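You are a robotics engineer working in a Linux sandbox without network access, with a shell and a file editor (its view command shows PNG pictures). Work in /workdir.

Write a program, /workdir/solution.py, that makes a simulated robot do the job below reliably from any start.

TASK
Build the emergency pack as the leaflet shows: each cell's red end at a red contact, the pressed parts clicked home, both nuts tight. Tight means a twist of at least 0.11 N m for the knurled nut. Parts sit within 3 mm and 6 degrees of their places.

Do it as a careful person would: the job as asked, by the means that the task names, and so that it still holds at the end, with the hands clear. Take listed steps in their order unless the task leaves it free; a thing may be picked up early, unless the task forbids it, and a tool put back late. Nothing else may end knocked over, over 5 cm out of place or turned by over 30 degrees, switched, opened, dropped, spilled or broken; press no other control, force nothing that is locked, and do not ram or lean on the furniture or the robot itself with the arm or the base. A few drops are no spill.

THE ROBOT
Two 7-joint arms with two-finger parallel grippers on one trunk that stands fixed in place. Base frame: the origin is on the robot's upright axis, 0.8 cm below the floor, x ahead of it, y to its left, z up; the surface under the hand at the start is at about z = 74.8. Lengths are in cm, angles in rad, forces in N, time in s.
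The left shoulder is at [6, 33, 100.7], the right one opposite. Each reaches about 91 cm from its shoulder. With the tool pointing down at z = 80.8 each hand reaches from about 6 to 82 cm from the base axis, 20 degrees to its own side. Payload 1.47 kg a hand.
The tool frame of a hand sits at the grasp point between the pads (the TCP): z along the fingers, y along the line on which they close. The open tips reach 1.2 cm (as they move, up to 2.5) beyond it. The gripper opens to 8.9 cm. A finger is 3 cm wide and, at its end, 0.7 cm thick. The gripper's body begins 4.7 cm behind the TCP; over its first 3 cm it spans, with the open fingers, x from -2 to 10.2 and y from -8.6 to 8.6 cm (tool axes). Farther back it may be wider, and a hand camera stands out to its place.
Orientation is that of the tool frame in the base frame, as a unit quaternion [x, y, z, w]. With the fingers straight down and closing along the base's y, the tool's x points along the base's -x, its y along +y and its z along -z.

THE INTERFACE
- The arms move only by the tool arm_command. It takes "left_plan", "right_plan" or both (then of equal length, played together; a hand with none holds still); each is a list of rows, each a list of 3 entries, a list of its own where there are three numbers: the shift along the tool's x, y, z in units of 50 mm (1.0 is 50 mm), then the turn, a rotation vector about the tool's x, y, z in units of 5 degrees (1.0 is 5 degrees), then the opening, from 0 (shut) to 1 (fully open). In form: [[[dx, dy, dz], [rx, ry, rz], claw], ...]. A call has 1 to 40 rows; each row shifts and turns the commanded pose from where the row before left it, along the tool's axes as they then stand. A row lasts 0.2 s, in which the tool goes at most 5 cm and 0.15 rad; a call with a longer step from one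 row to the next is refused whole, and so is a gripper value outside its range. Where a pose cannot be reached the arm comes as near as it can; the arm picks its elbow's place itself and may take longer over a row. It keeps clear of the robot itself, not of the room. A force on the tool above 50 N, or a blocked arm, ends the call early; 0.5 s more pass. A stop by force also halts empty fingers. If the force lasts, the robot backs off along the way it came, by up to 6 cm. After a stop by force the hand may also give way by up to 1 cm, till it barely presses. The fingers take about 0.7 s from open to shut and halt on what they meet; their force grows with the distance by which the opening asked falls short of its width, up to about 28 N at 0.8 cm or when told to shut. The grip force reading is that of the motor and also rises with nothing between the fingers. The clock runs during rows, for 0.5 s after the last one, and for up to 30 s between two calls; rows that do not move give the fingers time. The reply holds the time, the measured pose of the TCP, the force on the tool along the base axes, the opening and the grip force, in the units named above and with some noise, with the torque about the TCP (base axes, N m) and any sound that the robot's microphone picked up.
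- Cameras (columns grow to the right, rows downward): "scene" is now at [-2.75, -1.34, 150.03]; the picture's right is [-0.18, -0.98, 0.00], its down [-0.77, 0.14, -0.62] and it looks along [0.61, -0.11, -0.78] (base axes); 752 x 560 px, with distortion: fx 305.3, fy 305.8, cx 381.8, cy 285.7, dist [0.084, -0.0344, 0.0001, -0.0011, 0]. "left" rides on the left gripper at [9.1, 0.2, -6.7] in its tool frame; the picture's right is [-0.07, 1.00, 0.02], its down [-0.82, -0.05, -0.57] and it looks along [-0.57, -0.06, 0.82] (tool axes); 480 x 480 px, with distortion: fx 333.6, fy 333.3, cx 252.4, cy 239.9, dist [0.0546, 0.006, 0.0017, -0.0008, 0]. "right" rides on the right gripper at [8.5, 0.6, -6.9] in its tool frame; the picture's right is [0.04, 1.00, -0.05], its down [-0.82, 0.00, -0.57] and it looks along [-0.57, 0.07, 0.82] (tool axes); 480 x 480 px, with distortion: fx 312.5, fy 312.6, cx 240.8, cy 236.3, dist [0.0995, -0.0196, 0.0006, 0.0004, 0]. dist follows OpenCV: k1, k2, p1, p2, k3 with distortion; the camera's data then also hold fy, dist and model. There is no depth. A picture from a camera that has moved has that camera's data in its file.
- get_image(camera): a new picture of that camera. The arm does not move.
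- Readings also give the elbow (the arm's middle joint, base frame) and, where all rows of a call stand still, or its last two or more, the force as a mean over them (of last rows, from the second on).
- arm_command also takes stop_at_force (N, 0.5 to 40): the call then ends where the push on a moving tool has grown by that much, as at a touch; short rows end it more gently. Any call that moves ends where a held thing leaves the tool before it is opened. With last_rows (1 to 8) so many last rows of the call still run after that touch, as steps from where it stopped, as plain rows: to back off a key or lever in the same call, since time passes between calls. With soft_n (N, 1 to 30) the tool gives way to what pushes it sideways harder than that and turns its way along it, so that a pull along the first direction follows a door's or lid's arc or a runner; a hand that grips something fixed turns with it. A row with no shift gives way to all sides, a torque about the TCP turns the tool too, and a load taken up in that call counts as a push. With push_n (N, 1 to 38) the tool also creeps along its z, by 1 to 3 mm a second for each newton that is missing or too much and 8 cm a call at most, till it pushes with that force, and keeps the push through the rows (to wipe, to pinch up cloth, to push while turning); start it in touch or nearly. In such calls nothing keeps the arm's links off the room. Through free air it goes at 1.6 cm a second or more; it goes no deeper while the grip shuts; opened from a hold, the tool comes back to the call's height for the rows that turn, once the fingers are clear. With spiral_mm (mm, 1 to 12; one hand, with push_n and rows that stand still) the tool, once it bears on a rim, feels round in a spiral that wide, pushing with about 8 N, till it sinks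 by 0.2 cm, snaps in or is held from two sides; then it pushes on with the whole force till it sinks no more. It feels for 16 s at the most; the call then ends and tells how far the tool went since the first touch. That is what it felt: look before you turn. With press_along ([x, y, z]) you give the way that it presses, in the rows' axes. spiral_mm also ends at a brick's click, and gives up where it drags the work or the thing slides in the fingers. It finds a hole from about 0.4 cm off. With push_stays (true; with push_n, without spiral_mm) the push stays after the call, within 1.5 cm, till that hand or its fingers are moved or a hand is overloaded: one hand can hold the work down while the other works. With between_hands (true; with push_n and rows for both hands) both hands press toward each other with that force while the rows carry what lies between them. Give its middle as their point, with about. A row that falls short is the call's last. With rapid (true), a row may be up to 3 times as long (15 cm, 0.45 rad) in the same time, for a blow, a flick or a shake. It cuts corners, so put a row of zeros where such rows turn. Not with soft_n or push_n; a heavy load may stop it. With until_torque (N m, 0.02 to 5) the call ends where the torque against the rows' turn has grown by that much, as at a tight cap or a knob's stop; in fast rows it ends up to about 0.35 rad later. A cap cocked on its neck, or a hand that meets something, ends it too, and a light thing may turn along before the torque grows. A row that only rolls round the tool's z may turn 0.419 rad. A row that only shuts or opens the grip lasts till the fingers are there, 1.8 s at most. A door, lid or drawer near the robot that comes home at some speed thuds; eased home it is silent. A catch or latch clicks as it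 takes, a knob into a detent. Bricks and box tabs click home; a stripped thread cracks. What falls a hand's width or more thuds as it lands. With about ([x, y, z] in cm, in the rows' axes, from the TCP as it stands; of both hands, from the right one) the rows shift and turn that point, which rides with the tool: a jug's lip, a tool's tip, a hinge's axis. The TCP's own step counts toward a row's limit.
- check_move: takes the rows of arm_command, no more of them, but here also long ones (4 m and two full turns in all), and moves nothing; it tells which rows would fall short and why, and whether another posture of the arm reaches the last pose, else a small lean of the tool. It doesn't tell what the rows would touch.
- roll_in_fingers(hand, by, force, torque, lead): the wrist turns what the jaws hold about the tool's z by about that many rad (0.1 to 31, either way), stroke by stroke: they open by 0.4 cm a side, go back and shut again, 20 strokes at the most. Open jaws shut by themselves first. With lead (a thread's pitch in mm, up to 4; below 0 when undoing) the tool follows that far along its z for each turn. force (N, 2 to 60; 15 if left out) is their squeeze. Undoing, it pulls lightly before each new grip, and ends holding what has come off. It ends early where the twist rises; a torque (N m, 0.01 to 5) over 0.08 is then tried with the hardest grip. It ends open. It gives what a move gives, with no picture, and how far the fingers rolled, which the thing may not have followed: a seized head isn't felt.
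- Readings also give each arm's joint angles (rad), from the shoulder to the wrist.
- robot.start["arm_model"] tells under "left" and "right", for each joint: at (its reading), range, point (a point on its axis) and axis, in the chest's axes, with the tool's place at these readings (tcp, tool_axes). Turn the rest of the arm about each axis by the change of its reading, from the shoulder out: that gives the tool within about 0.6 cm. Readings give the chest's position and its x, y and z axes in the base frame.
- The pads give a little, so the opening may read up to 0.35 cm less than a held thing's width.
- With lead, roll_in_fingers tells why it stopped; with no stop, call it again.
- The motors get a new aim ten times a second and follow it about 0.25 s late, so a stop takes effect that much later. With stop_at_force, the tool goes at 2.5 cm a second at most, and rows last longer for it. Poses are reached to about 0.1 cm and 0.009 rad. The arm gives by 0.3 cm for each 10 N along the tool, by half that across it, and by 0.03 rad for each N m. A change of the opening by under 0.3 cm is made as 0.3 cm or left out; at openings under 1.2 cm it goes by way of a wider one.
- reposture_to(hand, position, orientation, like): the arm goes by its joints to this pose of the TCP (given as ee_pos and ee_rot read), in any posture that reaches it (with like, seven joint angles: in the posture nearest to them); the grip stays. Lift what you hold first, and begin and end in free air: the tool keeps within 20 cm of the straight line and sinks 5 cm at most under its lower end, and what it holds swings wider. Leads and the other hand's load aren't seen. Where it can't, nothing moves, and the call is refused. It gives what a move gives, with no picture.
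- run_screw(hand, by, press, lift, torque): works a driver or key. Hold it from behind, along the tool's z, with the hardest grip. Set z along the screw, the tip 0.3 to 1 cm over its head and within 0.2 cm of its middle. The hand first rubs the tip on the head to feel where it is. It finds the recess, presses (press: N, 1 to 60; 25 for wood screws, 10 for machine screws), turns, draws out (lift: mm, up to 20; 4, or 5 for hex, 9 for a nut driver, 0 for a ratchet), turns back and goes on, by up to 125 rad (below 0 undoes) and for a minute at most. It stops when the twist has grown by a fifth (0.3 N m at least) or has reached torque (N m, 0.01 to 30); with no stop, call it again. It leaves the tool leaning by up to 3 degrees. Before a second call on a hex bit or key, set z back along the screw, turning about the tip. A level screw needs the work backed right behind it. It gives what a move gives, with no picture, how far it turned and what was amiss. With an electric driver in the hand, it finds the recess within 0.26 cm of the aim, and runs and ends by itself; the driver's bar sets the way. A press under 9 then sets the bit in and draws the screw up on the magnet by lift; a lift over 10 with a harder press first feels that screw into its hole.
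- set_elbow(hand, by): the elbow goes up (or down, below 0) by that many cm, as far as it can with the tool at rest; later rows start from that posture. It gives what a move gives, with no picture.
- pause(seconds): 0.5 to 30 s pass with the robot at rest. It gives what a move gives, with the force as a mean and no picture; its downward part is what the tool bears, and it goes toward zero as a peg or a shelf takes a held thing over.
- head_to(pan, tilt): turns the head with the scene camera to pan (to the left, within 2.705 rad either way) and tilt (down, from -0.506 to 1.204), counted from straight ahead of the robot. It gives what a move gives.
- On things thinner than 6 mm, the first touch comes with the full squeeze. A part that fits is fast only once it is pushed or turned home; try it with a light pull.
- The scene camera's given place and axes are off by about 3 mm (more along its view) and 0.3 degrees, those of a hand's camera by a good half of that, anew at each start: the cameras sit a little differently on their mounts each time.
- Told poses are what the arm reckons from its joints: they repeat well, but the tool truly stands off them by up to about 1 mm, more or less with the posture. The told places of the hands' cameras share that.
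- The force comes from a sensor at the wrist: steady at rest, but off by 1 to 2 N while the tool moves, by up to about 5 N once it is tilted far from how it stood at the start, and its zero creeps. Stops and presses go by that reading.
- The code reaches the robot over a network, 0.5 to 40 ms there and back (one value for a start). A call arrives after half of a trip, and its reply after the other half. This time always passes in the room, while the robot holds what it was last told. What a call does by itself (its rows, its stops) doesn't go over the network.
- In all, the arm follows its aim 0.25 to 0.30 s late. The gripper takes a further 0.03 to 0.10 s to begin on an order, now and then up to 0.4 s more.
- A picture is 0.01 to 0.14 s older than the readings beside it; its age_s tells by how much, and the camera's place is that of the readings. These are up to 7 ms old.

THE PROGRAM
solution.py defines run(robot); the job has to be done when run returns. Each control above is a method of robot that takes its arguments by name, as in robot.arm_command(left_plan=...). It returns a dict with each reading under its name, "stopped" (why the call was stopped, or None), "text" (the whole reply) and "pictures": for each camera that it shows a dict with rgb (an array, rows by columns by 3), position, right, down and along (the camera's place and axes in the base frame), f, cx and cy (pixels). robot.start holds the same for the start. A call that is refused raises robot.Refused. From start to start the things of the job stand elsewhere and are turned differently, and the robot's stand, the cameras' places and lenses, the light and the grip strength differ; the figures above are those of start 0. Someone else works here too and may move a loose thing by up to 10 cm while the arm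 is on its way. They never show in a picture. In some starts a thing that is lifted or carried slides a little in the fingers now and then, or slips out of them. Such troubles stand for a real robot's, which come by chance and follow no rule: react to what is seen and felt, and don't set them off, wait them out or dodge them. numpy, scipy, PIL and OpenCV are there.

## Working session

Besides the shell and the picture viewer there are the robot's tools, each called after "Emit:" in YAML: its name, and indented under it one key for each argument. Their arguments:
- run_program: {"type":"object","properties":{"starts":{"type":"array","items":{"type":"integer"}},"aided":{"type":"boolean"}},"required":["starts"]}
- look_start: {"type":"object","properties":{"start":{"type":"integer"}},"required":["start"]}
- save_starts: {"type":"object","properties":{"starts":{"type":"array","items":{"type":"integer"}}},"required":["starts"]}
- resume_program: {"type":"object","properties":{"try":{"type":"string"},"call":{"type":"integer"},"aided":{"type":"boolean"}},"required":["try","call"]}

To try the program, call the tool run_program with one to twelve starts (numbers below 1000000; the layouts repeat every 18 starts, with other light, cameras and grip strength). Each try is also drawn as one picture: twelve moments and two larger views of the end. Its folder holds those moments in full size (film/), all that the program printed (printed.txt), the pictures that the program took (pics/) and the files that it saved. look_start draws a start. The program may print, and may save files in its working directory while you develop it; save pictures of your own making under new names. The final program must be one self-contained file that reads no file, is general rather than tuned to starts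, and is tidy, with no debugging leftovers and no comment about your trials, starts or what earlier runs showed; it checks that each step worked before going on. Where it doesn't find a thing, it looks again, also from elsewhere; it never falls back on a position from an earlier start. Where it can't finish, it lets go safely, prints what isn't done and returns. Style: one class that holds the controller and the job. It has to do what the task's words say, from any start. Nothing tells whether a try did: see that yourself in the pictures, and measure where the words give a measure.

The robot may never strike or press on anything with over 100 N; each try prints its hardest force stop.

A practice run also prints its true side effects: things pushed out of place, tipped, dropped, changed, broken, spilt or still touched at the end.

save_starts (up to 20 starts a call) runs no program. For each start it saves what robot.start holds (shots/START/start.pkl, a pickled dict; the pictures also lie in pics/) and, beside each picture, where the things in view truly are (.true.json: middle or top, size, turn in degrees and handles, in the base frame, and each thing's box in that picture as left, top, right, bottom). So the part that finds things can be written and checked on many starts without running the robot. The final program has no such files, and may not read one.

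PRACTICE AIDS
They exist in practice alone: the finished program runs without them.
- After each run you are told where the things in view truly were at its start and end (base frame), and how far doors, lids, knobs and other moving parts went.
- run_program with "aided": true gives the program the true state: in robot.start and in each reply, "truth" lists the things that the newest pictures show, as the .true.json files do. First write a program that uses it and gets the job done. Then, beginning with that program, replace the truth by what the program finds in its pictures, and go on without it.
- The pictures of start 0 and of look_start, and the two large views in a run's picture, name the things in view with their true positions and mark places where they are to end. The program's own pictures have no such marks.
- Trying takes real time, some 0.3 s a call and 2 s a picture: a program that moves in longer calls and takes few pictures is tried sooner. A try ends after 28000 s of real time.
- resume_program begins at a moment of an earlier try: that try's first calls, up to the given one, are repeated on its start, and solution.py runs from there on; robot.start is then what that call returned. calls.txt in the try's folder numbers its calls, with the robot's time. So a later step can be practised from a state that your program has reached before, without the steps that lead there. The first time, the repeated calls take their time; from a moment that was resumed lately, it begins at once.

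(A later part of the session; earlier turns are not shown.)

```bash
cd /workdir && cat src/a_head.py src/b_move.py
```

```text
"""Builds the emergency pack in the order of its leaflet.

The hand cameras find each part by matching a model of it to colours and edges. A part is taken from above, felt into
its seat and pressed till it clicks; the nuts are run down to a set twist. A part that lies on its side or out of
straight reach is first stood on a free spot of the table.

Lengths are in cm, forces in N. A pose is a 4 x 4 matrix in the base frame unless it is said otherwise. The frame of a
part lies in the middle of its foot; the x of the chassis points to its green end.
"""
from functools import cache
from itertools import product
from types import SimpleNamespace as Record

import cv2
import numpy as np
from numpy.linalg import inv, norm
from scipy.spatial.transform import Rotation


# ---------------------------------------------------------------------------------------------------------- geometry

UP = np.array([0.0, 0.0, 1.0])


def frame(position=(0, 0, 0), axes=np.eye(3)):
    pose = np.eye(4)
    pose[:3, :3], pose[:3, 3] = axes, position
    return pose


def rotation(vector):
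    return cv2.Rodrigues(np.array(vector, float))[0]


def rotation_vector(axes):
    return Rotation.from_matrix(axes).as_rotvec()


def squared_up(axes):
    """The rotation nearest to axes that were rounded."""
    u, _, v = np.linalg.svd(axes)
    return u @ v


def shift(x=0.0, y=0.0, z=0.0):
    return frame((x, y, z))


def turn(axis, degrees):
    return frame(axes=rotation(np.eye(3)["xyz".index(axis)] * np.radians(degrees)))


def carry(pose, points):
    return np.asarray(points, float) @ pose[:3, :3].T + pose[:3, 3]


def spun(places, yaws):
    """Level poses at these places, turned by these angles (rad)."""
    poses = np.tile(np.eye(4), (len(places), 1, 1))
    poses[:, 0, 0] = poses[:, 1, 1] = np.cos(yaws)
    poses[:, 1, 0], poses[:, 0, 1] = np.sin(yaws), -np.sin(yaws)
    poses[:, :3, 3] = places
    return poses


def angle(a, b):
    """Degrees between two unit vectors."""
    return np.degrees(np.arccos(np.clip(np.dot(a, b), -1, 1)))


def near(a, b, apart, degrees, point=(0, 0, 0)):
    """Whether two poses agree within a distance, taken at one of their points, and an angle."""
    return (norm(carry(a, point) - carry(b, point)) < apart
            and norm(rotation_vector(a[:3, :3].T @ b[:3, :3])) < np.radians(degrees))


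def levelled(pose, pivot):
    """The pose turned about one of its points so that its steepest axis stands upright."""
    steepest = pose[:3, abs(pose[2, :3]).argmax()]
    across = np.cross(steepest * np.sign(steepest[2]), UP)
    axes = rotation(across * np.arcsin(norm(across)) / (norm(across) + 1e-12)) @ pose[:3, :3]
    return frame(carry(pose, pivot), axes) @ frame(-pivot)


def stand(pose, point):
    """The level frame at a point of a pose, turned like its flattest axis."""
    x, y = pose[:2, abs(pose[2, :3]).round(1).argmin()]
    return spun([carry(pose, point)], np.arctan2(y, x))[0]


def lowest(shape, pose):
    return carry(pose, shape.points)[:, 2].min()


def ramp(value, zero, one):
    return np.clip((value - zero) / (one - zero), 0, 1)


def box(length, width, foot, top, x=0.0, y=0.0):
    """A convex solid, given by the corners of its two end faces."""
    return np.array([[(x + a * length / 2, y + b * width / 2, z) for a, b in ((-1, -1), (1, -1), (1, 1), (-1, 1))]
                     for z in (foot, top)])


def rod(radius, foot, top, x=0.0, y=0.0):
    around = np.linspace(0, 2 * np.pi, 24 if radius > 0.55 else 12, endpoint=False)
    return np.array([[(x + radius * np.cos(a), y + radius * np.sin(a), z) for a in around] for z in (foot, top)])


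def wire(solids, spacing):
    """Points along all edges of these solids."""
    ends = [pair for low, high in solids
            for pair in zip([*low, *high, *low], [*np.roll(low, 1, 0), *np.roll(high, 1, 0), *high])]
    return np.concatenate([np.linspace(a, b, int(norm(b - a) / spacing) + 1, endpoint=False) for a, b in ends])


def faces(solid):
    """The outward planes of a solid: its sides, then its two ends."""
    low, high = solid
    end = np.cross(low[1] - low[0], low[2] - low[1])
    normals = np.r_[np.cross(np.roll(low, -1, 0) - low, high - low), [end, end]]
    points = np.r_[low, [low[0], high[0]]]
    normals *= (np.sign(((points - solid.mean((0, 1))) * normals).sum(1)) / norm(normals, axis=1))[:, None]
    return np.c_[normals, -(normals * points).sum(1)]


def body(solids):
    planes = [faces(solid) for solid in solids]
    return Record(planes=np.concatenate(planes), starts=np.cumsum([0] + [len(p) for p in planes[:-1]]))


def distance(solids, points):
    """How far each point is outside a body, at least."""
    return np.maximum.reduceat(points @ solids.planes[:, :3].T + solids.planes[:, 3], solids.starts, axis=1).min(1)


def hidden(solids, points, eye):
    """Which points a body hides from the eye."""
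    near = points @ solids.planes[:, :3].T + solids.planes[:, 3] + 0.005
    far = solids.planes[:, :3] @ eye + solids.planes[:, 3] + 0.005
    crossing = near / (near - far + 1e-12)
    enters = np.maximum.reduceat(np.where(near > 0, np.where(far > 0, 2, crossing), 0), solids.starts, axis=1)
    leaves = np.minimum.reduceat(np.where((near <= 0) & (far > 0), crossing, 1), solids.starts, axis=1)
    return (enters < leaves).any(1)


def model(pieces, spacing=0.2):
    """Samples along the edges of coloured solids, each with the normals of the two faces that meet there."""
    rows = []
    for colour, solid in pieces:
        (low, high), normals = solid, faces(solid)[:, :3]
        n = len(low)
        margin = np.clip(np.median(np.ptp(solid, axis=(0, 1))) / 5, 0.25, 1.5)
        channel = COLOURS.index(colour) if colour else -1
        for i, j in zip(range(n), np.roll(range(n), -1)):
            for a, b, other in ((low[i], low[j], n), (high[i], high[j], n + 1), (low[j], high[j], j)):
                count = max(1, int(norm(b - a) / spacing))
                rows += [np.r_[a + (b - a) * (k + 0.5) / count, (b - a) / count, normals[i], normals[other],
                               n < 8 or other >= n, channel, margin] for k in range(count)]
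    rows = np.random.default_rng(0).permutation(rows)
    channel = rows[:, 13].astype(int)
    return Record(pieces=pieces, body=body([solid for _, solid in pieces]), points=rows[:, :3], steps=rows[:, 3:6],
                  normals=(rows[:, 6:9], rows[:, 9:12]), sharp=rows[:, 12] > 0, channel=channel, margin=rows[:, 14],
                  few=np.concatenate([np.flatnonzero(channel == c)[:200] for c in range(len(COLOURS))]))


# ---------------------------------------------------------------------------------------------------------- the pack

HUES = {"red": (-8, 17), "orange": (22, 9), "yellow": (52, 13), "green": (130, 22), "blue": (213, 19),
        "purple": (267, 26)}                    # middle and half width, degrees
COLOURS = [*HUES, "white", "black"]
WARM, COLD, GREY = ("red", "orange", "yellow"), ("blue", "purple"), ("white", "black")
KINDRED = {**dict.fromkeys(WARM, WARM), **dict.fromkeys(COLD, COLD), "green": ("green",), "white": ("white",),
           "black": GREY, None: GREY, "print": COLOURS}    # what each colour may be taken for
TABLE_RGB = np.array([110.0, 140.0, 120.0], np.float32)
FOUND, SURE = 0.4, 0.58                         # the scores that a match needs from afar and from close by
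FIRM_PUSH = 40                                  # the most that a part gets to make it click
JIG_HEIGHT = 0.6
UPRIGHT, ON_SIDE, ON_END, ON_HEAD = np.eye(4), turn("y", 90), turn("x", 90), turn("x", 180)


def part(pieces, hold, size, tip, repeats, lead, seated=0.35, push=FIRM_PUSH, marks=(), rests=(UPRIGHT,)):
    """What is known of a kind of part.

    pieces: its coloured solids, the main one first. hold, size: the middle and the size of what the fingers take.
    tip: the height of the finger tips over its foot. repeats: the turn after which it looks the same, 0 if round.
    lead: how high over its seat it is still free; seated: how high over it, at most, once it has found its way in.
    marks: spots on its faces as (middle, normal, radius, how much paler as a log ratio). rests: the ways it can lie.
    """
    return Record(model=model(pieces), hold=np.array(hold, float), size=np.array(size), tip=tip, repeats=repeats,
                  lead=lead, seated=seated, push=push, marks=marks, rests=rests)


def fixture(pieces, spacing, repeats=360):
    return Record(model=model(pieces, spacing), repeats=repeats, marks=(), rests=(UPRIGHT,))


def terminal(colour, length, screws):
    return part([(colour, box(1.28, length - 0.02, 0, 1.47))], (0, 0, 0.75), (1.3, length, 1.5), tip=0.6, repeats=180, lead=1.2,
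                marks=[((0, y, 1.5), UP, 0.29, 0.25) for y in screws], rests=(UPRIGHT, ON_SIDE, ON_END, ON_HEAD))


def lying(solid):
    return solid[..., [2, 0, 1]]


CHASSIS = [("white", box(35.7, 7.85, -0.6, 0)), (None, box(32.2, 4.6, 0, 0.5)),
           ("orange", box(1.3, 2.7, 0.5, 0.8, -12.8)), ("green", box(1.3, 1.9, 0.5, 0.8, 12.8)),
           *[("black", box(2.5, 1.2, 0, 0.4, x, y)) for x in (-9.75, 9.75) for y in (-2.9, 2.9)],
           *[("black", box(1.2, 3, 0, 0.4, x)) for x in (-16.7, 16.7)],
           *[(None, rod(*stud, x)) for stud in ((0.5, 0.5, 2.6), (0.24, 2.6, 4)) for x in (-14.9, 14.9)],
           *[(None, box(0.8, 3.4, 0.5, 0.8, x)) for x in (-9.8, -5)],
           *[(None, box(0.2, 1.4, 0.5, 2.4, x)) for x in (-3.8, 3.4)],
           *[("red", box(0.2, 1.4, 0.5, 2.4, x)) for x in (3, 10.2)],
           *[(None, box(0.6, 0.3, 0.5, 1.8, x, y)) for x in (-2.8, 2, 4.4, 9.2) for y in (-1.08, 1.08)],
           *[(None, box(0.6, 1.86, 0.5, 0.8, x)) for x in (-2.8, 2, 4.4, 9.2)]]

KINDS = {
    "chassis": fixture(CHASSIS, 0.3),
    "leaflet": fixture([("white", np.array([[(x, 0, 0), (x, 15, 26), (x, 15, 25), (x, 0.5, 0)] for x in (-21, 21)]))],
                       1),
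    "tray": fixture([("black", box(9, 8, 0, 0.4))], 0.4, repeats=180),
    "hood": part([("white", box(23.2, 4.57, 0, 3)), (None, rod(0.23, 3, 3.7))], (0, 0, 1.5), (23.2, 4.6, 3), tip=1.3,
                 repeats=180, lead=2.8, seated=0.45, marks=[((0, 0, 3.3), UP, 0.3, -0.25)]),
    "cover": part([("blue", box(4.35, 4.54, 0, 2.38)), (None, box(4, 4.2, -0.01, 0))], (0, 0, 1.2), (4.4, 4.6, 2.4),
                  tip=0.9, repeats=360, lead=3.4, seated=0.3, push=6,
                  marks=[((1, 0, 2.4), UP, 0.33, -1.0), ((2.2, 0, 1.1), (1, 0, 0), 0.5, -0.4)],
                  rests=(UPRIGHT, ON_SIDE, inv(ON_SIDE), ON_END, inv(ON_END), ON_HEAD)),
    "board": part([("blue", box(5.8, 3.4, 0, 0.16)), ("yellow", box(1.87, 2.17, 0.16, 1.62, -0.75, 0.2)),
                   (None, rod(0.3, 0.16, 0.88, -2.4, 1))], (-0.3, 0.2, 1), (1.95, 2.2, 1.3), tip=0.5, repeats=360,
                  lead=1.3, rests=(UPRIGHT, ON_END, inv(ON_END), ON_HEAD)),
    "cell": part([("purple", lying(rod(0.9, -3.25, 1.9, 0, 0.9))), ("red", lying(rod(0.9, 1.9, 3.1, 0, 0.9)))],
                 (0, 0, 0.9), (6.5, 1.8, 1.8), tip=0.3, repeats=360, lead=2, seated=1.1),
    "mains terminal": terminal("orange", 2.7, (-0.8, 0, 0.8)),
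    "lamp terminal": terminal("green", 1.9, (-0.4, 0.4)),
    "fuse": part([("red", box(0.97, 1.98, 0, 1.47))], (0.04, 0, 0.75), (1, 2, 1.5), tip=0.7, repeats=180, lead=1.9,
                 marks=[mark for y in (-0.46, 0.46) for mark in (((0, y, 1.5), UP, 0.3, 0.25), ((0, y, 0), -UP, 0.17, -0.2))],
                 rests=(UPRIGHT, ON_SIDE, ON_END, ON_HEAD)),
    "button": part([("yellow", rod(0.78, 0, 1.17))], (0, 0, 0.6), (1.6, 1.6, 1.2), tip=0.3, repeats=0, lead=1.3,
                   seated=0.4, marks=[((0, 0, 0), -UP, 0.25, -0.3)], rests=(UPRIGHT, ON_SIDE, ON_HEAD)),
    "nut": part([("black", rod(1.13, 1, 2.17)), (None, rod(0.63, 0, 1))], (0, 0, 1.6), (2.2, 2.2, 1.2), tip=0.95,
                repeats=0, lead=1.7, seated=0.75, push=0, marks=[((0, 0, 2.2), UP, 0.26, -0.25), ((0, 0, 0), -UP, 0.26, -0.25)],
                rests=(UPRIGHT, ON_SIDE, ON_HEAD)),
}
SEARCH_ORDER = ["hood", "cover", "board", "cell", "mains terminal", "fuse", "button", "lamp terminal", "nut"]

# The leaflet's steps: each part with its seat in the frame of the chassis.
STEPS = [("board", shift(-7.4, 0, 0.8)), ("fuse", shift(-5.6, 0.4, 0.96)),
         ("cell", shift(-0.42, 0, 0.92)), ("cell", shift(6.78, 0, 0.92)),
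         ("mains terminal", shift(-12.8, 0, 0.8)), ("lamp terminal", shift(12.8, 0, 0.8)),
         ("hood", shift(0, 0, 0.5)), ("button", shift(0, 0, 3.5)),
         ("cover", shift(-13.9, 0, 0.5) @ turn("z", 180)), ("cover", shift(13.9, 0, 0.5)),
         ("nut", shift(-14.9, 0, 2.9)), ("nut", shift(14.9, 0, 2.9))]
NUT_TWIST = 0.17                                # N m
NUT_PITCH, NUT_THREAD = 0.8, 4.8                # mm
BENCH = ((-60, 60), (-36, 44))                  # the table round the jig; a wall stands at its right end
WALLS = [box(20, 200, -9, 99, 69), box(200, 20, -9, 99, 0, 54), box(40, 200, -9, 22, -84)]    # the last: the next table
LEAFLET_ROOM = np.array([[(x, -1.2, -1), (x, 15.2, 27.5), (x, 17, 27.5), (x, 21, -1)] for x in (-21.4, 21.4)])
ROUGH_TABLE_HEIGHT = 74.4                       # where the search for the jig begins

# --------------------------------------------------------------------------------------------------------- the robot

HANDS = ("left", "right")
FULL_OPENING = 8.9
DOWN = turn("y", 180)
WRIST, WRIST_OFFSET, ARM_LENGTH = shift(z=-24.7), 7.6, 65.2
HOVER = 5                                       # how high over a grip the hand stops to look
GAPES = (1.8, 0.8)                              # how much wider than a part the fingers come down
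LEANS = (0, 10, -10, 22, -22, 34, -34, 45, -45, 54, -54, 62, -62)    # degrees
TIPPING = 0.8                                   # the share of a quarter turn after which a part falls the rest
AROUND = ((-3, 0), (0, 4), (0, -4), (4, 0))     # where else a second view of a part may be taken from
PROBES = ((0, 0), (0.09, 0), (-0.09, 0), (0, 0.14), (0, -0.14), (0.18, 0), (-0.18, 0),
          *product((0.15, -0.15), repeat=2), (0.29, 0), (-0.29, 0), (0, 0.29), (0, -0.29))
TUCKED = (-0.1, 0, 2.25, 0, 1)                  # joints 2 to 6 with the hand drawn in and high
PARKED = {"left": shift(30, 35, 132) @ turn("z", 120) @ DOWN, "right": shift(30, -31, 132) @ turn("z", -120) @ DOWN}
SURVEY_LINES = (("right", -30), ("left", 38), ("left", 3))
PALM = [box(6.2, 9, -12, -4.3), box(10.8, 9, -14, -7.4), box(9, 6, -11, -4.3, 6.5)]    # body, its back, the camera


def tip_depth(opening):
    """How far the finger tips reach beyond the TCP."""
    return np.sqrt(5.5 ** 2 - ((opening - 1.9) / 2) ** 2) - 3


def fingers(opening):
    """Pads, ribs and knuckles in the frame of the tool."""
    tip = tip_depth(opening)
    layers = ((3.1, 0.75, 4, 0), (1.9, 1.5, 4, 0.6), (3.2, 2.6, 5, 3), (3.2, 6.1 - 0.18 * opening, 9, 5))
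    return [box(width, thickness, tip - back, tip - front, 0, side * (opening + thickness) / 2)
            for side in (-1, 1) for width, thickness, back, front in layers]


@cache
def hand_points(opening):
    return np.r_[wire(fingers(opening), 0.5), wire(PALM, 1.5)]


class PackBuilder:
    """Sees, plans and moves; a step that goes wrong raises RuntimeError and is taken up anew."""

    def __init__(self, robot):
        self.robot, self.readings = robot, dict(robot.start)
        self.random = np.random.default_rng(0)
        self.offsets = {hand: np.zeros(3) for hand in HANDS}
        self.arms = {hand: self.make_arm(hand) for hand in HANDS}
        self.table = ROUGH_TABLE_HEIGHT
        self.chassis = self.leaflet = self.tray = None
        self.loose, self.mounted, self.failed = [], [], []
        self.clicks = self.overviews = 0

    def make_arm(self, hand):
        start, told = self.robot.start, self.robot.start["arm_model"][hand]
        chest = frame(start["chest position"], squared_up(np.transpose(start["chest axes"])))
        axes = np.array(told["axis"]) @ chest[:3, :3].T
        return Record(angles=np.array(told["at"]), limits=np.transpose(told["range"]), points=carry(chest, told["point"]),
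                      axes=axes / norm(axes, axis=1)[:, None],
                      tool=chest @ frame(told["tcp"], squared_up(np.transpose(told["tool_axes"]))),
                      camera_mount=inv(self.pose(hand)) @ self.camera_pose(start["pictures"][hand]),
                      camera_error=np.eye(4), gains=None, aim=self.pose(hand), claw=1.0, load=None)

    def pose(self, hand):
        return frame(self.readings[f"{hand}_ee_pos"] + self.offsets[hand],
                     Rotation.from_quat(self.readings[f"{hand}_ee_rot"]).as_matrix())

    def opening(self, hand):
        return self.readings[f"{hand}_gripper_width"]

    def force(self, hand):
        return np.array(self.readings[f"{hand}_wrist_force"])

    def joints(self, hand):
        return np.array(self.readings[f"{hand}_joint angles"])

    # ------------------------------------------------------------------------------------------------ reach and room

    def forward(self, hand, posture):
        """The tool's pose in a posture, and a point on the axis of each joint with its direction."""
        arm, moved, points, axes = self.arms[hand], np.eye(4), [], []
        for point, axis, change in zip(arm.points, arm.axes, posture - arm.angles):
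            points.append(carry(moved, point))
            axes.append(moved[:3, :3] @ axis)
            spin = rotation(axis * change)
            moved = moved @ frame(point - spin @ point, spin)
        return moved @ arm.tool, np.array(points), np.array(axes)

    def outward(self, hand, pose):
        """The level line from the shoulder to a pose."""
        return (pose[:3, 3] - self.arms[hand].points[0]) * [1, 1, 0]

    def posture(self, hand, pose, seed=None):
        """Joint angles that reach a pose with the elbow on top and the wrist bent forward, or None."""
        arm, free = self.arms[hand], [0, 1, 3, 4, 5, 6]
        x, y, z = carry(inv(pose @ WRIST), arm.points[0])
        if not 15 < np.hypot(np.hypot(x, y) - WRIST_OFFSET, z) < ARM_LENGTH:
            return None
        if seed is None:
            x, y, _ = self.outward(hand, pose @ WRIST)
            seed = np.array([np.arctan2(y, x) * arm.axes[0, 2], 0.5, 0, 1.8, 0, 1.3, 0])
            tool, _, axes = self.forward(hand, seed)
            seed[6] = np.arctan2(np.cross(tool[:3, 1], pose[:3, 1]) @ axes[6], tool[:3, 1] @ pose[:3, 1])
        posture = seed.copy()
        for _ in range(50):
            tool, points, axes = self.forward(hand, posture)
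            miss = np.r_[pose[:3, 3] - tool[:3, 3], 30 * rotation_vector(pose[:3, :3] @ tool[:3, :3].T)]
            if norm(miss) < 0.02:
                posture = (posture + np.pi) % (2 * np.pi) - np.pi
                leeway = np.min([posture - arm.limits[0], arm.limits[1] - posture])
                return posture if leeway > 0.17 and posture[5] > 0.1 else None
            effect = np.c_[np.cross(axes, tool[:3, 3] - points), 30 * axes][free]
            step = np.linalg.solve(effect @ effect.T + (0.5 + norm(miss)) * np.eye(6), effect @ miss)
            posture[free] += step * min(1, 0.5 / abs(step).max())
            posture[3] = np.clip(posture[3], 0.5, 2.95)
        return None

    def pack_pieces(self):
        return CHASSIS + [(colour, carry(seat, solid)) for name, seat in self.mounted
                          for colour, solid in KINDS[name].model.pieces]

    def obstacles(self, apart_from=None, floor=-0.25, pack=True):
        """All that is in the way, with the table's top taken as that much higher."""
        things = [thing for thing in (*self.loose, self.tray) if thing and thing is not apart_from]
        solids = [carry(thing.pose, solid) for thing in things for _, solid in KINDS[thing.name].model.pieces]
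        solids += [carry(self.chassis, solid) for solid in WALLS + [solid for _, solid in self.pack_pieces() if pack]]
        solids += [rod(9, -40, 6) + arm.points[0] for arm in self.arms.values()]
        return body([*solids, carry(self.leaflet.pose, LEAFLET_ROOM), box(400, 400, 0, self.table + floor)])

    def clearance(self, hand, posture, points, obstacles):
        """The room left round the arm and round these points of the tool's frame."""
        tool, joints, _ = self.forward(hand, posture)
        links = np.array([joints[3], (joints[3] + joints[5]) / 2, joints[5], carry(tool, (0, 0, -24)), joints[6]])
        return min(distance(obstacles, carry(tool, points)).min(), (distance(obstacles, links) - (10, 7, 7, 6, 5)).min())

    # -------------------------------------------------------------------------------------------------------- moving

    def order(self, hand, aim, control, /, **arguments):
        """Calls a control that takes the hand to its aim; returns why it stopped short, if it did."""
        arm, reply = self.arms[hand], control(**arguments)
        self.readings.update(reply)
        self.clicks += any(line.startswith("heard") and "snap" in line for line in reply["text"].splitlines())
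        arm.aim = self.pose(hand) if reply["stopped"] or aim is None else aim
        if arm.load and self.opening(hand) < 0.6:
            self.forget(arm.load.thing)
            arm.load = None
            raise RuntimeError("it slipped out of the fingers")
        return reply["stopped"]

    def forget(self, thing):
        self.loose = [other for other in self.loose if other is not thing]

    def play(self, hand, aim, step, still, **options):
        """Rows along the straight line to the aim, then some that stand still."""
        arm = self.arms[hand]
        way, twist = carry(inv(arm.aim), aim[:3, 3]), rotation_vector(arm.aim[:3, :3].T @ aim[:3, :3])
        count = min(int(max(norm(way) / step, norm(twist) / 0.13)) + 1, 40 - still)
        rows = [[(way @ rotation(twist * k / count) / count / 5).tolist(), (np.degrees(twist) / count / 5).tolist(),
                 arm.claw] for k in range(count)] + [[[0, 0, 0], [0, 0, 0], arm.claw]] * still
        return self.order(hand, aim, self.robot.arm_command, **{f"{hand}_plan": rows}, **options)

    def glide(self, hand, aim, step=2.0, still=0):
        if stopped := self.play(hand, aim, step, still):
            raise RuntimeError(stopped)

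    def feel(self, hand, aim, step=0.1, force=3):
        """Moves gently toward the aim; tells whether something was touched on the way."""
        arm = self.arms[hand]
        way = aim[:3, 3] - arm.aim[:3, 3]
        touched = self.play(hand, aim, step, 0, stop_at_force=force)
        arm.aim = frame(way * ((arm.aim[:3, 3] - aim[:3, 3]) @ way) / (way @ way + 1e-9)) @ aim
        return bool(touched)

    def set_fingers(self, hand, opening):
        self.arms[hand].claw = min(float(opening) / FULL_OPENING, 1.0)
        self.glide(hand, self.arms[hand].aim, still=1)

    def swing(self, hand, posture, stride=1.1):
        """Goes to a posture by legs along the straight way of the joints; a load is carried slowly."""
        here = self.joints(hand)
        slowly = self.arms[hand].load and min(here[5], posture[5]) > 0.45
        count = int(abs(posture - here)[:6].max() / (0.35 if slowly else stride)) + 1
        for leg in np.linspace(here, posture, max(count, int(abs(posture - here)[6] / 2.5) + 1) + 1)[1:]:
            aim = self.forward(hand, leg)[0]
            if slowly or stride < 0.1:
                self.glide(hand, aim, step=2.5)
                continue
            try:
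                if stopped := self.order(hand, aim, self.robot.reposture_to, hand=hand, like=leg.tolist(),
                                         position=(aim[:3, 3] - self.offsets[hand]).tolist(),
                                         orientation=Rotation.from_matrix(aim[:3, :3]).as_quat().tolist()):
                    raise RuntimeError(stopped)
            except self.robot.Refused:
                self.swing(hand, leg, stride / 4)

    def free_air(self, hand):
        """A measure of the room that a posture leaves round the arm and its load, above anything that lies loose."""
        load, points = self.arms[hand].load, hand_points(round(self.opening(hand), 1))[::2]
        if load:
            points = np.r_[points, carry(inv(load.grip), KINDS[load.thing.name].model.points[:200])]
        obstacles = self.obstacles(load and load.thing, floor=3.2)
        return lambda posture: self.clearance(hand, posture, points, obstacles)

    def route(self, hand, goal, heights):
        """Postures for a clear way from above the hand to above the goal, at the lowest of these heights that has one."""
        room = self.free_air(hand)
        for height, tuck in product(heights, (False, True)):
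            ends = []
            for pose, seed in ((self.arms[hand].aim, self.joints(hand)), (goal, self.posture(hand, goal))):
                rise = max(self.table + height - pose[2, 3], 0)
                ends.append(self.posture(hand, frame(rise * (UP - self.outward(hand, pose) / 300)) @ pose, seed))
            if any(end is None for end in ends) or (tuck and not height):
                continue
            stations = [ends[0], *(np.r_[end[0], TUCKED, end[6]] for end in ends if tuck), ends[1]]
            least = min(1.0, room(ends[0]) - 0.05, room(ends[1]) - 0.05)
            if all(room(posture) > least for a, b in zip(stations, stations[1:])
                   for posture in np.linspace(a, b, int(abs(b - a) @ (20, 20, 10, 15, 8, 8, 4)) + 2)):
                return stations
        raise RuntimeError("there is no clear way for the arm")

    def travel(self, hand, goal):
        """Takes one hand to a pose in free air, after the other has made room."""
        other, = set(HANDS) - {hand}
        if goal is not PARKED[hand] and not near(self.arms[other].aim, PARKED[other], 3, 10):
            self.travel(other, PARKED[other])
        if self.leaflet is None:
            self.swing(hand, self.posture(hand, goal))
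        else:
            short = near(self.arms[hand].aim, goal, 9, 20)
            first, *stations = self.route(hand, goal, (0, 11, 15, 21, 29)[not short:])
            if not near(self.arms[hand].aim, self.forward(hand, first)[0], 0.5, 2):
                self.glide(hand, self.forward(hand, first)[0])
            if not (short and near(self.forward(hand, stations[0])[0], goal, 0.5, 2) and abs(stations[0] - first).max() < 0.6):
                for posture in stations:
                    self.swing(hand, posture)
        self.glide(hand, goal, still=2)
        if not near(self.pose(hand), goal, 0.8, 4):
            self.arms[hand].aim = self.pose(hand)
            raise RuntimeError("the arm did not get there")
```

```bash
cd /workdir && cat src/c_see.py
```

```text
    # ------------------------------------------------------------------------------------------------------ pictures

    def look(self, hand):
        return self.make_view(hand, self.robot.get_image(camera=hand)["pictures"][hand])

    @staticmethod
    def camera_pose(picture):
        return frame(picture["position"], squared_up(np.array([picture[k] for k in ("right", "down", "along")]).T))

    def make_view(self, hand, picture):
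        """A picture with its camera, the pixels that the fingers leave free, and how much each is of each colour."""
        arm, told = self.arms[hand], self.camera_pose(picture)
        view = Record(hand=hand, picture=picture, told=told, camera=told @ arm.camera_error, tool=told @ inv(arm.camera_mount),
                      focal=np.array([picture["f"], picture["fy"]]), centre=np.array([picture["cx"], picture["cy"]]),
                      lens=np.array(picture["dist"], float), opening=self.opening(hand),
                      image=cv2.GaussianBlur(picture["rgb"].astype(np.float32), (0, 0), 0.6))
        view.free = np.zeros(view.image.shape[:2], bool)
        view.free[3:-3, 3:-3] = True
        for finger in fingers(view.opening):
            view.free &= ~self.shadow(view, carry(view.tool, finger), 4)
        if arm.gains is None:
            table = [(x, y, ROUGH_TABLE_HEIGHT) for x in range(34, 64) for y in range(-44, 45)]
            row, column = self.pixels(view, table)
            arm.gains = TABLE_RGB / np.median(view.image[row, column][view.free[row, column]], axis=0)
        view.colours = self.colour_maps(view.image * arm.gains + 2)
        return view

    @staticmethod
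    def colour_maps(image):
        def chroma(rgb):
            return (rgb @ np.array([1, -0.5 + 0.866j, -0.5 - 0.866j], np.complex64)) / rgb.max(-1)

        tint, brightness = chroma(image), image.mean(2)
        hue, strength, unlike_table = np.degrees(np.angle(tint)), abs(tint), abs(tint - chroma(TABLE_RGB))
        brightness /= np.percentile(brightness[unlike_table <= max(0.05, np.percentile(unlike_table, 5))], 60)
        maps = [ramp(abs((hue - middle + 180) % 360 - 180), half + 7, half)
                * (ramp(strength, 0.22, 0.3) if name == "green" else ramp(strength, 0.13, 0.25))
                for name, (middle, half) in HUES.items()]
        grey = ramp(unlike_table, 0.05, 0.11) * ramp(strength, 0.27, 0.2)
        black = np.maximum(grey * ramp(brightness, 1.3, 1.05), ramp(brightness, 0.65, 0.45) * ramp(strength, 0.45, 0.35))
        return np.stack([*maps, grey * ramp(brightness, 0.55, 0.85), black], axis=-1)

    @staticmethod
    def project(view, points):
        local = (np.asarray(points, float) - view.camera[:3, 3]) @ view.camera[:3, :3]
        x, y = (np.clip(local[..., k] / np.maximum(local[..., 2], 0.1), -20, 20) for k in (0, 1))
        k1, k2, p1, p2, k3 = view.lens
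        r = np.minimum(x * x + y * y, 1.5)
        scale = 1 + r * (k1 + r * (k2 + r * k3)) + 2 * (p1 * y + p2 * x)
        return np.stack([x * scale + p2 * r, y * scale + p1 * r], axis=-1) * view.focal + view.centre

    def pixels(self, view, points):
        """Rows and columns of points; what is out of sight falls on the border."""
        at = np.clip(self.project(view, points) + 0.5, 0, np.array(view.free.shape[::-1]) - 1).astype(int)
        return at[..., 1], at[..., 0]

    @staticmethod
    def sample(image, at):
        at = at.astype(np.float32)
        return cv2.remap(image, at[..., 0], at[..., 1], cv2.INTER_LINEAR, borderMode=cv2.BORDER_REPLICATE)

    def shadow(self, view, solid, border):
        """The pixels that a solid covers, grown or shrunk by a border."""
        hull = cv2.convexHull(np.round(self.project(view, wire([solid], 1))).astype(np.int32))
        mask = cv2.fillConvexPoly(np.zeros(view.free.shape, np.uint8), hull, 1)
        return cv2.polylines(mask, [hull], True, int(border > 0), 2 * abs(border)) > 0

    def without(self, views, pose, pieces):
        """Copies of the views in which these pieces, at a pose, have lost their colours and those like them."""
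        copies = []
        for view in views:
            kept = np.ones(view.colours.shape, bool)
            for colour, solid in pieces:
                kept[self.shadow(view, carry(pose, solid), -3)] = True
                kept[self.shadow(view, carry(pose, solid), 3)] &= [name not in KINDRED[colour] for name in COLOURS]
            copies.append(Record(**{**vars(view), "colours": view.colours * kept}))
        return copies

    def find_edges(self, view, points, steps, reach):
        """For each edge sample: pixels to the likeliest edge across it, its weight, and pixels per cm of shift."""
        at = self.project(view, points)
        along = self.project(view, points + steps / 2) - self.project(view, points - steps / 2)
        length = norm(along, axis=1) + 1e-9
        across = along[:, ::-1] * [1, -1] / length[:, None]
        offsets = np.arange(-reach - 1, reach + 1.1, 0.5)
        line = at[:, None] + offsets[:, None] * across[:, None]
        profile = sum(self.sample(view.image, line + k * along[:, None] / 3) for k in (-1, 0, 1)) / 3
        slope = norm(profile[:, 2:] - profile[:, :-2], axis=2)
        before, here, after, offsets = slope[:, :-2], slope[:, 1:-1], slope[:, 2:], offsets[2:-2]
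        peaks = np.where((here >= before) & (here > after), np.sqrt(here) / (1 + (1.2 * offsets / reach) ** 2), 0)
        best = np.arange(len(points)), peaks.argmax(1)
        found = peaks[best] > 0
        fraction = 0.25 * (after - before)[best] / np.maximum((2 * here - before - after)[best], 1e-3)
        share = np.minimum(length, 6) / 6
        gain = np.stack([((self.project(view, points + 0.01 * axis) - at) * across).sum(1) for axis in np.eye(3)], 1)
        return Record(offset=offsets[best[1]] + fraction * found, share=share, across=across, gain=gain / 0.01,
                      weight=share * found * ramp(here[best], 2, 8))

    @staticmethod
    def finger_edges(view):
        """Samples along the edges of the finger pads that a hand's camera sees."""
        lines = [((-1.1, 0.008, -0.17), (1.1, 0.008, -0.17), 12), ((-1.463, 0.008, -3.2), (-1.463, 0.008, -0.5), 16),
                 ((1.491, 0.37, -0.179), (1.491, 0.63, -0.179), 5), ((1.579, 0.705, -1.2), (1.579, 0.705, -0.4), 8)]
        steps = np.concatenate([np.tile(np.subtract(b, a) / n, (n, 1)) for a, b, n in lines])
        points = np.concatenate([np.linspace(a, b, n, endpoint=False) for a, b, n in lines]) + steps / 2
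        points += (0, view.opening / 2, tip_depth(view.opening))
        mirror = [1, -1, 1]
        return carry(view.tool, np.r_[points, points * mirror]), np.r_[steps, steps * mirror] @ view.tool[:3, :3].T

    def calibrate(self, hand, views):
        """Finds how the camera truly sits on the hand, from where it sees the fingers."""
        first = views[0]
        points, steps = self.finger_edges(first)
        across = self.find_edges(first, points, steps, 2).across
        grey = cv2.GaussianBlur(np.log(first.image.mean(2) + 10), (0, 0), 1.5)
        slopes = np.dstack([cv2.Sobel(grey, -1, 1, 0), cv2.Sobel(grey, -1, 0, 1)])
        shifts = np.array(list(product(np.arange(-0.6, 0.61, 0.06), repeat=3)))
        seen = self.sample(slopes, self.project(first, points - (shifts @ first.camera[:3, :3].T)[:, None]))
        error = np.r_[shifts[abs((seen * across).sum(2)).sum(1).argmax()], 0, 0, 0]
        prior = np.repeat([0.17, np.radians(0.17)], 3) ** -2
        for reach in (4, 3, 2, 2, 2):
            matrix, vector = np.diag(prior), -prior * error
            for view in views:
                view.camera = view.told @ frame(error[:3], rotation(error[3:]))
                points, steps = self.finger_edges(view)
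                edges, axes = self.find_edges(view, points, steps, reach), view.camera[:3, :3]
                inside = (abs(self.project(view, points) - view.centre) < view.centre.min() - 15).all(1)
                weight = inside * edges.weight / (1 + (4 * edges.offset / reach) ** 2) / 0.2 ** 2
                effect = -np.c_[edges.gain @ axes, np.cross(points - view.camera[:3, 3], edges.gain) @ axes]
                matrix += effect.T @ (effect * weight[:, None])
                vector += effect.T @ (weight * edges.offset)
            error = error + np.linalg.solve(matrix, vector)
        self.arms[hand].camera_error = frame(error[:3], rotation(error[3:]))

    # ------------------------------------------------------------------------------------------------ finding things

    def model_edges(self, shape, pose, view, reach):
        """The edges found near those that the view should show of a model, or None if it shows none."""
        eye = carry(inv(pose), view.camera[:3, 3])
        a, b = (((eye - shape.points) * normals).sum(1) > 0 for normals in shape.normals)
        shown = np.flatnonzero(((a != b) | (a & shape.sharp)) & view.free[self.pixels(view, carry(pose, shape.points))])
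        shown = shown[~hidden(shape.body, shape.points[shown], eye)]
        if not len(shown):
            return None
        points = carry(pose, shape.points[shown])
        edges = self.find_edges(view, points, shape.steps[shown] @ pose[:3, :3].T, reach)
        edges.points = points
        return edges

    def refine(self, shape, pose, views, slack, axes=np.eye(3), expected=None, reaches=(5, 4, 3, 2, 2)):
        """Fits a pose to the edges in the views; also returns the share of the model's edges that they bear out.

        slack: how far it may lie from the expected pose along (cm) and about (degrees) the given axes.
        """
        expected = pose if expected is None else expected
        prior = np.r_[slack[:3], np.radians(slack[3:])] ** -2
        middle = shape.points.mean(0)
        for reach in reaches:
            pivot = carry(pose, middle)
            back = np.r_[(carry(expected, middle) - pivot) @ axes,
                         rotation_vector(expected[:3, :3] @ pose[:3, :3].T) @ axes]
            matrix, vector, met, total = np.diag(prior), prior * back, 0, 1
            for edges in filter(None, (self.model_edges(shape, pose, view, reach) for view in views)):
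                weight = edges.weight / (1 + (3 * edges.offset / reach) ** 2) ** 2 / 0.5 ** 2
                effect = np.c_[edges.gain @ axes, np.cross(edges.points - pivot, edges.gain) @ axes]
                matrix += effect.T @ (effect * weight[:, None])
                vector += effect.T @ (weight * edges.offset)
                met += edges.weight @ ramp(abs(edges.offset), 1.5, 0.5)
                total += edges.share.sum()
            step = np.linalg.solve(matrix, vector)
            pose = frame(pivot + axes @ step[:3], rotation(axes @ step[3:])) @ frame(-pivot) @ pose
        return pose, met / total

    def refine_widely(self, shape, expected, views, slack):
        """The best of the fits that begin round the expected pose."""
        return max((self.refine(shape, expected @ shift(x, y), views, slack, expected=expected)
                    for x, y in product((0, -0.22, 0.22), repeat=2)), key=lambda fit: fit[1])

    def outline_scores(self, shape, poses, views, inset):
        """For each pose: how well the model's colours lie inside its outline and not outside it, from 0 to 1."""
        points, channel = shape.points[shape.few], shape.channel[shape.few]
        a, b = (normals[shape.few] for normals in shape.normals)
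        outward = (a + b) * (np.minimum(inset, 1.2 * shape.margin[shape.few]) / norm(a + b, axis=1))[:, None]
        groups, group = np.unique(channel, return_inverse=True)
        gain, seen, whole = np.zeros((3, len(poses) * len(groups)))
        for view in views:
            near = np.flatnonzero((abs(self.project(view, poses[:, :3, 3]) - view.centre) < 1.7 * view.centre).all(1))
            axes, places = poses[near, :3, :3], poses[near, :3, 3]
            eyes = np.einsum("nji,nj->ni", axes, view.camera[:3, 3] - places)
            n, m = np.nonzero((eyes @ a.T > (points * a).sum(1)) != (eyes @ b.T > (points * b).sum(1)))
            inner, outer = (self.pixels(view, np.einsum("nij,nj->ni", axes[n], rim[m]) + places[n])
                            for rim in (points - outward, points + outward))
            free = view.free[inner] & view.free[outer]
            contrast = view.colours[(*inner, channel[m])] - view.colours[(*outer, channel[m])]
            slot = near[n] * len(groups) + group[m]
            gain += np.bincount(slot, contrast * free, len(gain))
            seen += np.bincount(slot, free, len(gain))
            whole = np.maximum(whole, np.bincount(slot, None, len(gain)))
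        return (gain / np.maximum(seen, 0.5 * whole + 1)).reshape(len(poses), -1).mean(1)

    def mark_score(self, kind, pose, views):
        """Above 0 where the marks that should show at this pose do, below 0 where they are missing."""
        ring = np.array([(np.cos(a), np.sin(a)) for a in np.linspace(0, 2 * np.pi, 16, endpoint=False)])
        gain, total = 0, 0.3
        for (middle, normal, radius, contrast), view in product(kind.marks, views):
            sight = view.camera[:3, 3] - carry(pose, middle)
            flat = ring @ np.linalg.svd([normal])[2][1:]
            rings = carry(pose, [middle + 0.6 * radius * flat, middle + 1.45 * radius * flat])
            weight = ramp(sight @ pose[:3, :3] @ normal / norm(sight), 0.15, 0.5)
            weight *= view.free[self.pixels(view, rings)].all()
            shades = self.sample(view.image, self.project(view, rings))
            inner, outer = np.log((shades.min(2) if contrast > 0 else shades.max(2)) + 10)
            gain += weight * (2 * ramp(inner.mean() - np.median(outer), 0, contrast) - 1)
            total += weight
        return gain / total

    def guesses(self, kind, rest, views, area, heights):
        """The likeliest poses in one way of resting, from among those wherever a kind's main colour shows."""
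        (colour, solid), margin, (origin, ranges) = kind.model.pieces[0], kind.model.margin.max(), area
        middle = solid.mean((0, 1))
        grid = np.stack(np.meshgrid(*(np.arange(*span, 1.4 * margin) for span in ranges), heights), -1).reshape(-1, 3)
        grid = carry(origin, grid) + UP * (carry(rest, middle)[2] - lowest(kind.model, rest) - origin[2, 3])
        shade, seen = np.zeros((2, len(grid)))
        for view in views:
            at = self.pixels(view, grid)
            shade += view.colours[(*at, COLOURS.index(colour))] * view.free[at]
            seen += view.free[at]
        shade /= seen + 0.1
        places = grid[[k for k in np.argsort(-shade)[:400] if shade[k] > 0.3] or [0]]
        span = np.radians(kind.repeats if abs(rest[2, 2]) > 0.5 else 360)
        yaws = np.linspace(0, span, int(span * np.ptp(solid, axis=(0, 1)).max() / 3 / margin) + 1, endpoint=False)
        poses = spun(np.repeat(places, len(yaws), 0), np.tile(yaws, len(places))) @ rest @ frame(-middle)
        batches = np.array_split(poses, len(poses) // 1500 + 1)
        scores = np.concatenate([self.outline_scores(kind.model, batch, views, 2) for batch in batches])
        return self.best_few(kind, poses, scores, 24 if rest is UPRIGHT else 8, 0.3)

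    @staticmethod
    def alike(kind, pose, others, apart, degrees):
        """Which of the other poses show the same as this one, within a distance and an angle."""
        middle = kind.model.points.mean(0)
        same = norm(others[..., :3, :3] @ middle + others[..., :3, 3] - carry(pose, middle), axis=-1) < apart
        heading = others[..., :3, 0] @ pose[:3, 0]
        heading = {0: 1, 180: abs(heading), 360: heading}[kind.repeats]
        return same & (np.minimum(heading, others[..., :3, 2] @ pose[:3, 2]) > np.cos(np.radians(degrees)))

    def best_few(self, kind, poses, scores, count, within):
        chosen, scores, least = [], scores.copy(), scores.max() - within
        while len(chosen) < count and scores.max() > least:
            chosen.append(scores.argmax())
            scores[self.alike(kind, poses[chosen[-1]], poses, 2.2 * kind.model.margin.max(), 35)] = -9
        return poses[chosen]

    def home_in(self, kind, views, area, heights, freedom, rounds):
        """The few poses that match a kind's outline best, after shaking the likeliest guesses by less and less.

        freedom: how much they are shaken along and about x, y and z.
        """
        shape, tries = kind.model, 50
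        poses = np.concatenate([self.guesses(kind, rest, views, area, heights) for rest in kind.rests])
        middle, length, margin = shape.points.mean(0), np.ptp(shape.points, axis=0).max(), shape.margin.max()
        for spread in np.geomspace(0.6 * margin, 0.04, rounds + int(4 * margin)):
            noise = self.random.normal(size=(len(poses) * tries, 6)) * spread * freedom
            noise[::tries] = 0
            trials = np.repeat(poses, tries, 0) @ frame(middle)
            trials[:, :3, 3] += noise[:, :3]
            trials[:, :3, :3] = Rotation.from_rotvec(noise[:, 3:] * 3 / length).as_matrix() @ trials[:, :3, :3]
            trials = trials @ frame(-middle)
            scores = self.outline_scores(shape, trials, views, 0.08 + 2 * spread).reshape(-1, tries)
            poses, scores = trials[np.arange(len(poses)) * tries + scores.argmax(1)], scores.max(1)
        return self.best_few(kind, poses, scores, 8, 0.2)

    def find(self, name, views, area, height, doubt=0.005, belief=None):
        """The best match of a kind on a surface of that height. The area is a level frame with x and y ranges."""
        poses = self.home_in(KINDS[name], views, area, [height], (1, 1, doubt, 0, 0, 1), 4)
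        return self.settle(name, poses, views, height, doubt, belief)

    def settle(self, name, poses, views, height, doubt, belief):
        """The best match among these poses and those that look like them, also lying a little higher."""
        kind, shape = KINDS[name], KINDS[name].model
        middle = shape.points.mean(0)
        eye = min((view.camera[:3, 3] for view in views), key=lambda eye: norm(eye - poses[0][:3, 3]))

        def match(pose, above=0.0):
            sight = carry(pose, middle) - eye
            pose = frame(sight * (height + above - lowest(shape, pose)) / sight[2] * (doubt < 1)) @ pose
            thing = self.judge(name, *self.refine(shape, pose, views, (1, 1, doubt, 0.05, 0.05, 10)), views)
            believed = belief is not None and self.alike(kind, belief, thing.pose, 5, 30)
            thing.above, thing.merit = above, thing.merit + 0.05 * believed - 0.03 * (above > 0)
            return thing

        def best(things):
            return max(things, key=lambda thing: thing.merit)

        thing = best(map(match, poses))
        for _ in range(2):
            thing = best([thing, *(match(thing.pose, above) for above in (0, 0.25, 0.5, 0.8, 1.1, 1.5))])
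            others = self.lookalikes(kind, thing.pose)
            scores = self.outline_scores(shape, others, views, 0.3)
            others = [*others[scores > scores.max() - 0.3],
                      *(shift(x, y) @ thing.pose for x, y in product((-0.15, 0.15), repeat=2))]
            thing = best([thing, *(match(pose, thing.above) for pose in others)])
        return thing

    def find_part(self, name, views, area, enough, belief=None):
        """The best match of a loose part; unless it scores enough as it rests, it may lie askew or on the pack."""
        kind, thing = KINDS[name], self.find(name, views, area, self.table, belief=belief)
        if thing.score > enough:
            return thing
        poses = self.home_in(kind, views, area, self.table + np.arange(0.3, 5), (1, 1, 1.5, 1.5, 1.5, 1), 10)
        fallen = max((self.judge(name, *self.refine(kind.model, pose, views, (1, 1, 1, 10, 10, 10)), views)
                      for pose in poses), key=lambda match: match.merit)
        level = levelled(fallen.pose, kind.hold)
        if near(level, fallen.pose, 1, 4) and lowest(kind.model, level) < self.table + 1.6:
            return max(thing, self.settle(name, [level], views, self.table, 0.005, belief), key=lambda match: match.merit)
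        return fallen if fallen.score > thing.score + 0.1 else thing

    @staticmethod
    def lookalikes(kind, pose):
        """All ways in which a thing could lie with its middle and its edges where they are at this pose."""
        middle = kind.model.pieces[0][1].mean((0, 1))
        return np.array([stand(pose, middle) @ turn("z", yaw) @ rest @ frame(-middle)
                         for rest in kind.rests for yaw in (0, 90, 180, 270)])

    def judge(self, name, pose, support, views):
        """A thing at a pose, with a score from 0 to 1 for how well the views bear it out."""
        score = (self.outline_scores(KINDS[name].model, pose[None], views, 0.22)[0] + support) / 2
        marks = self.mark_score(KINDS[name], pose, views)
        return Record(name=name, pose=pose, score=score, merit=score + 0.2 * marks + 0.04 * pose[2, 2])
```

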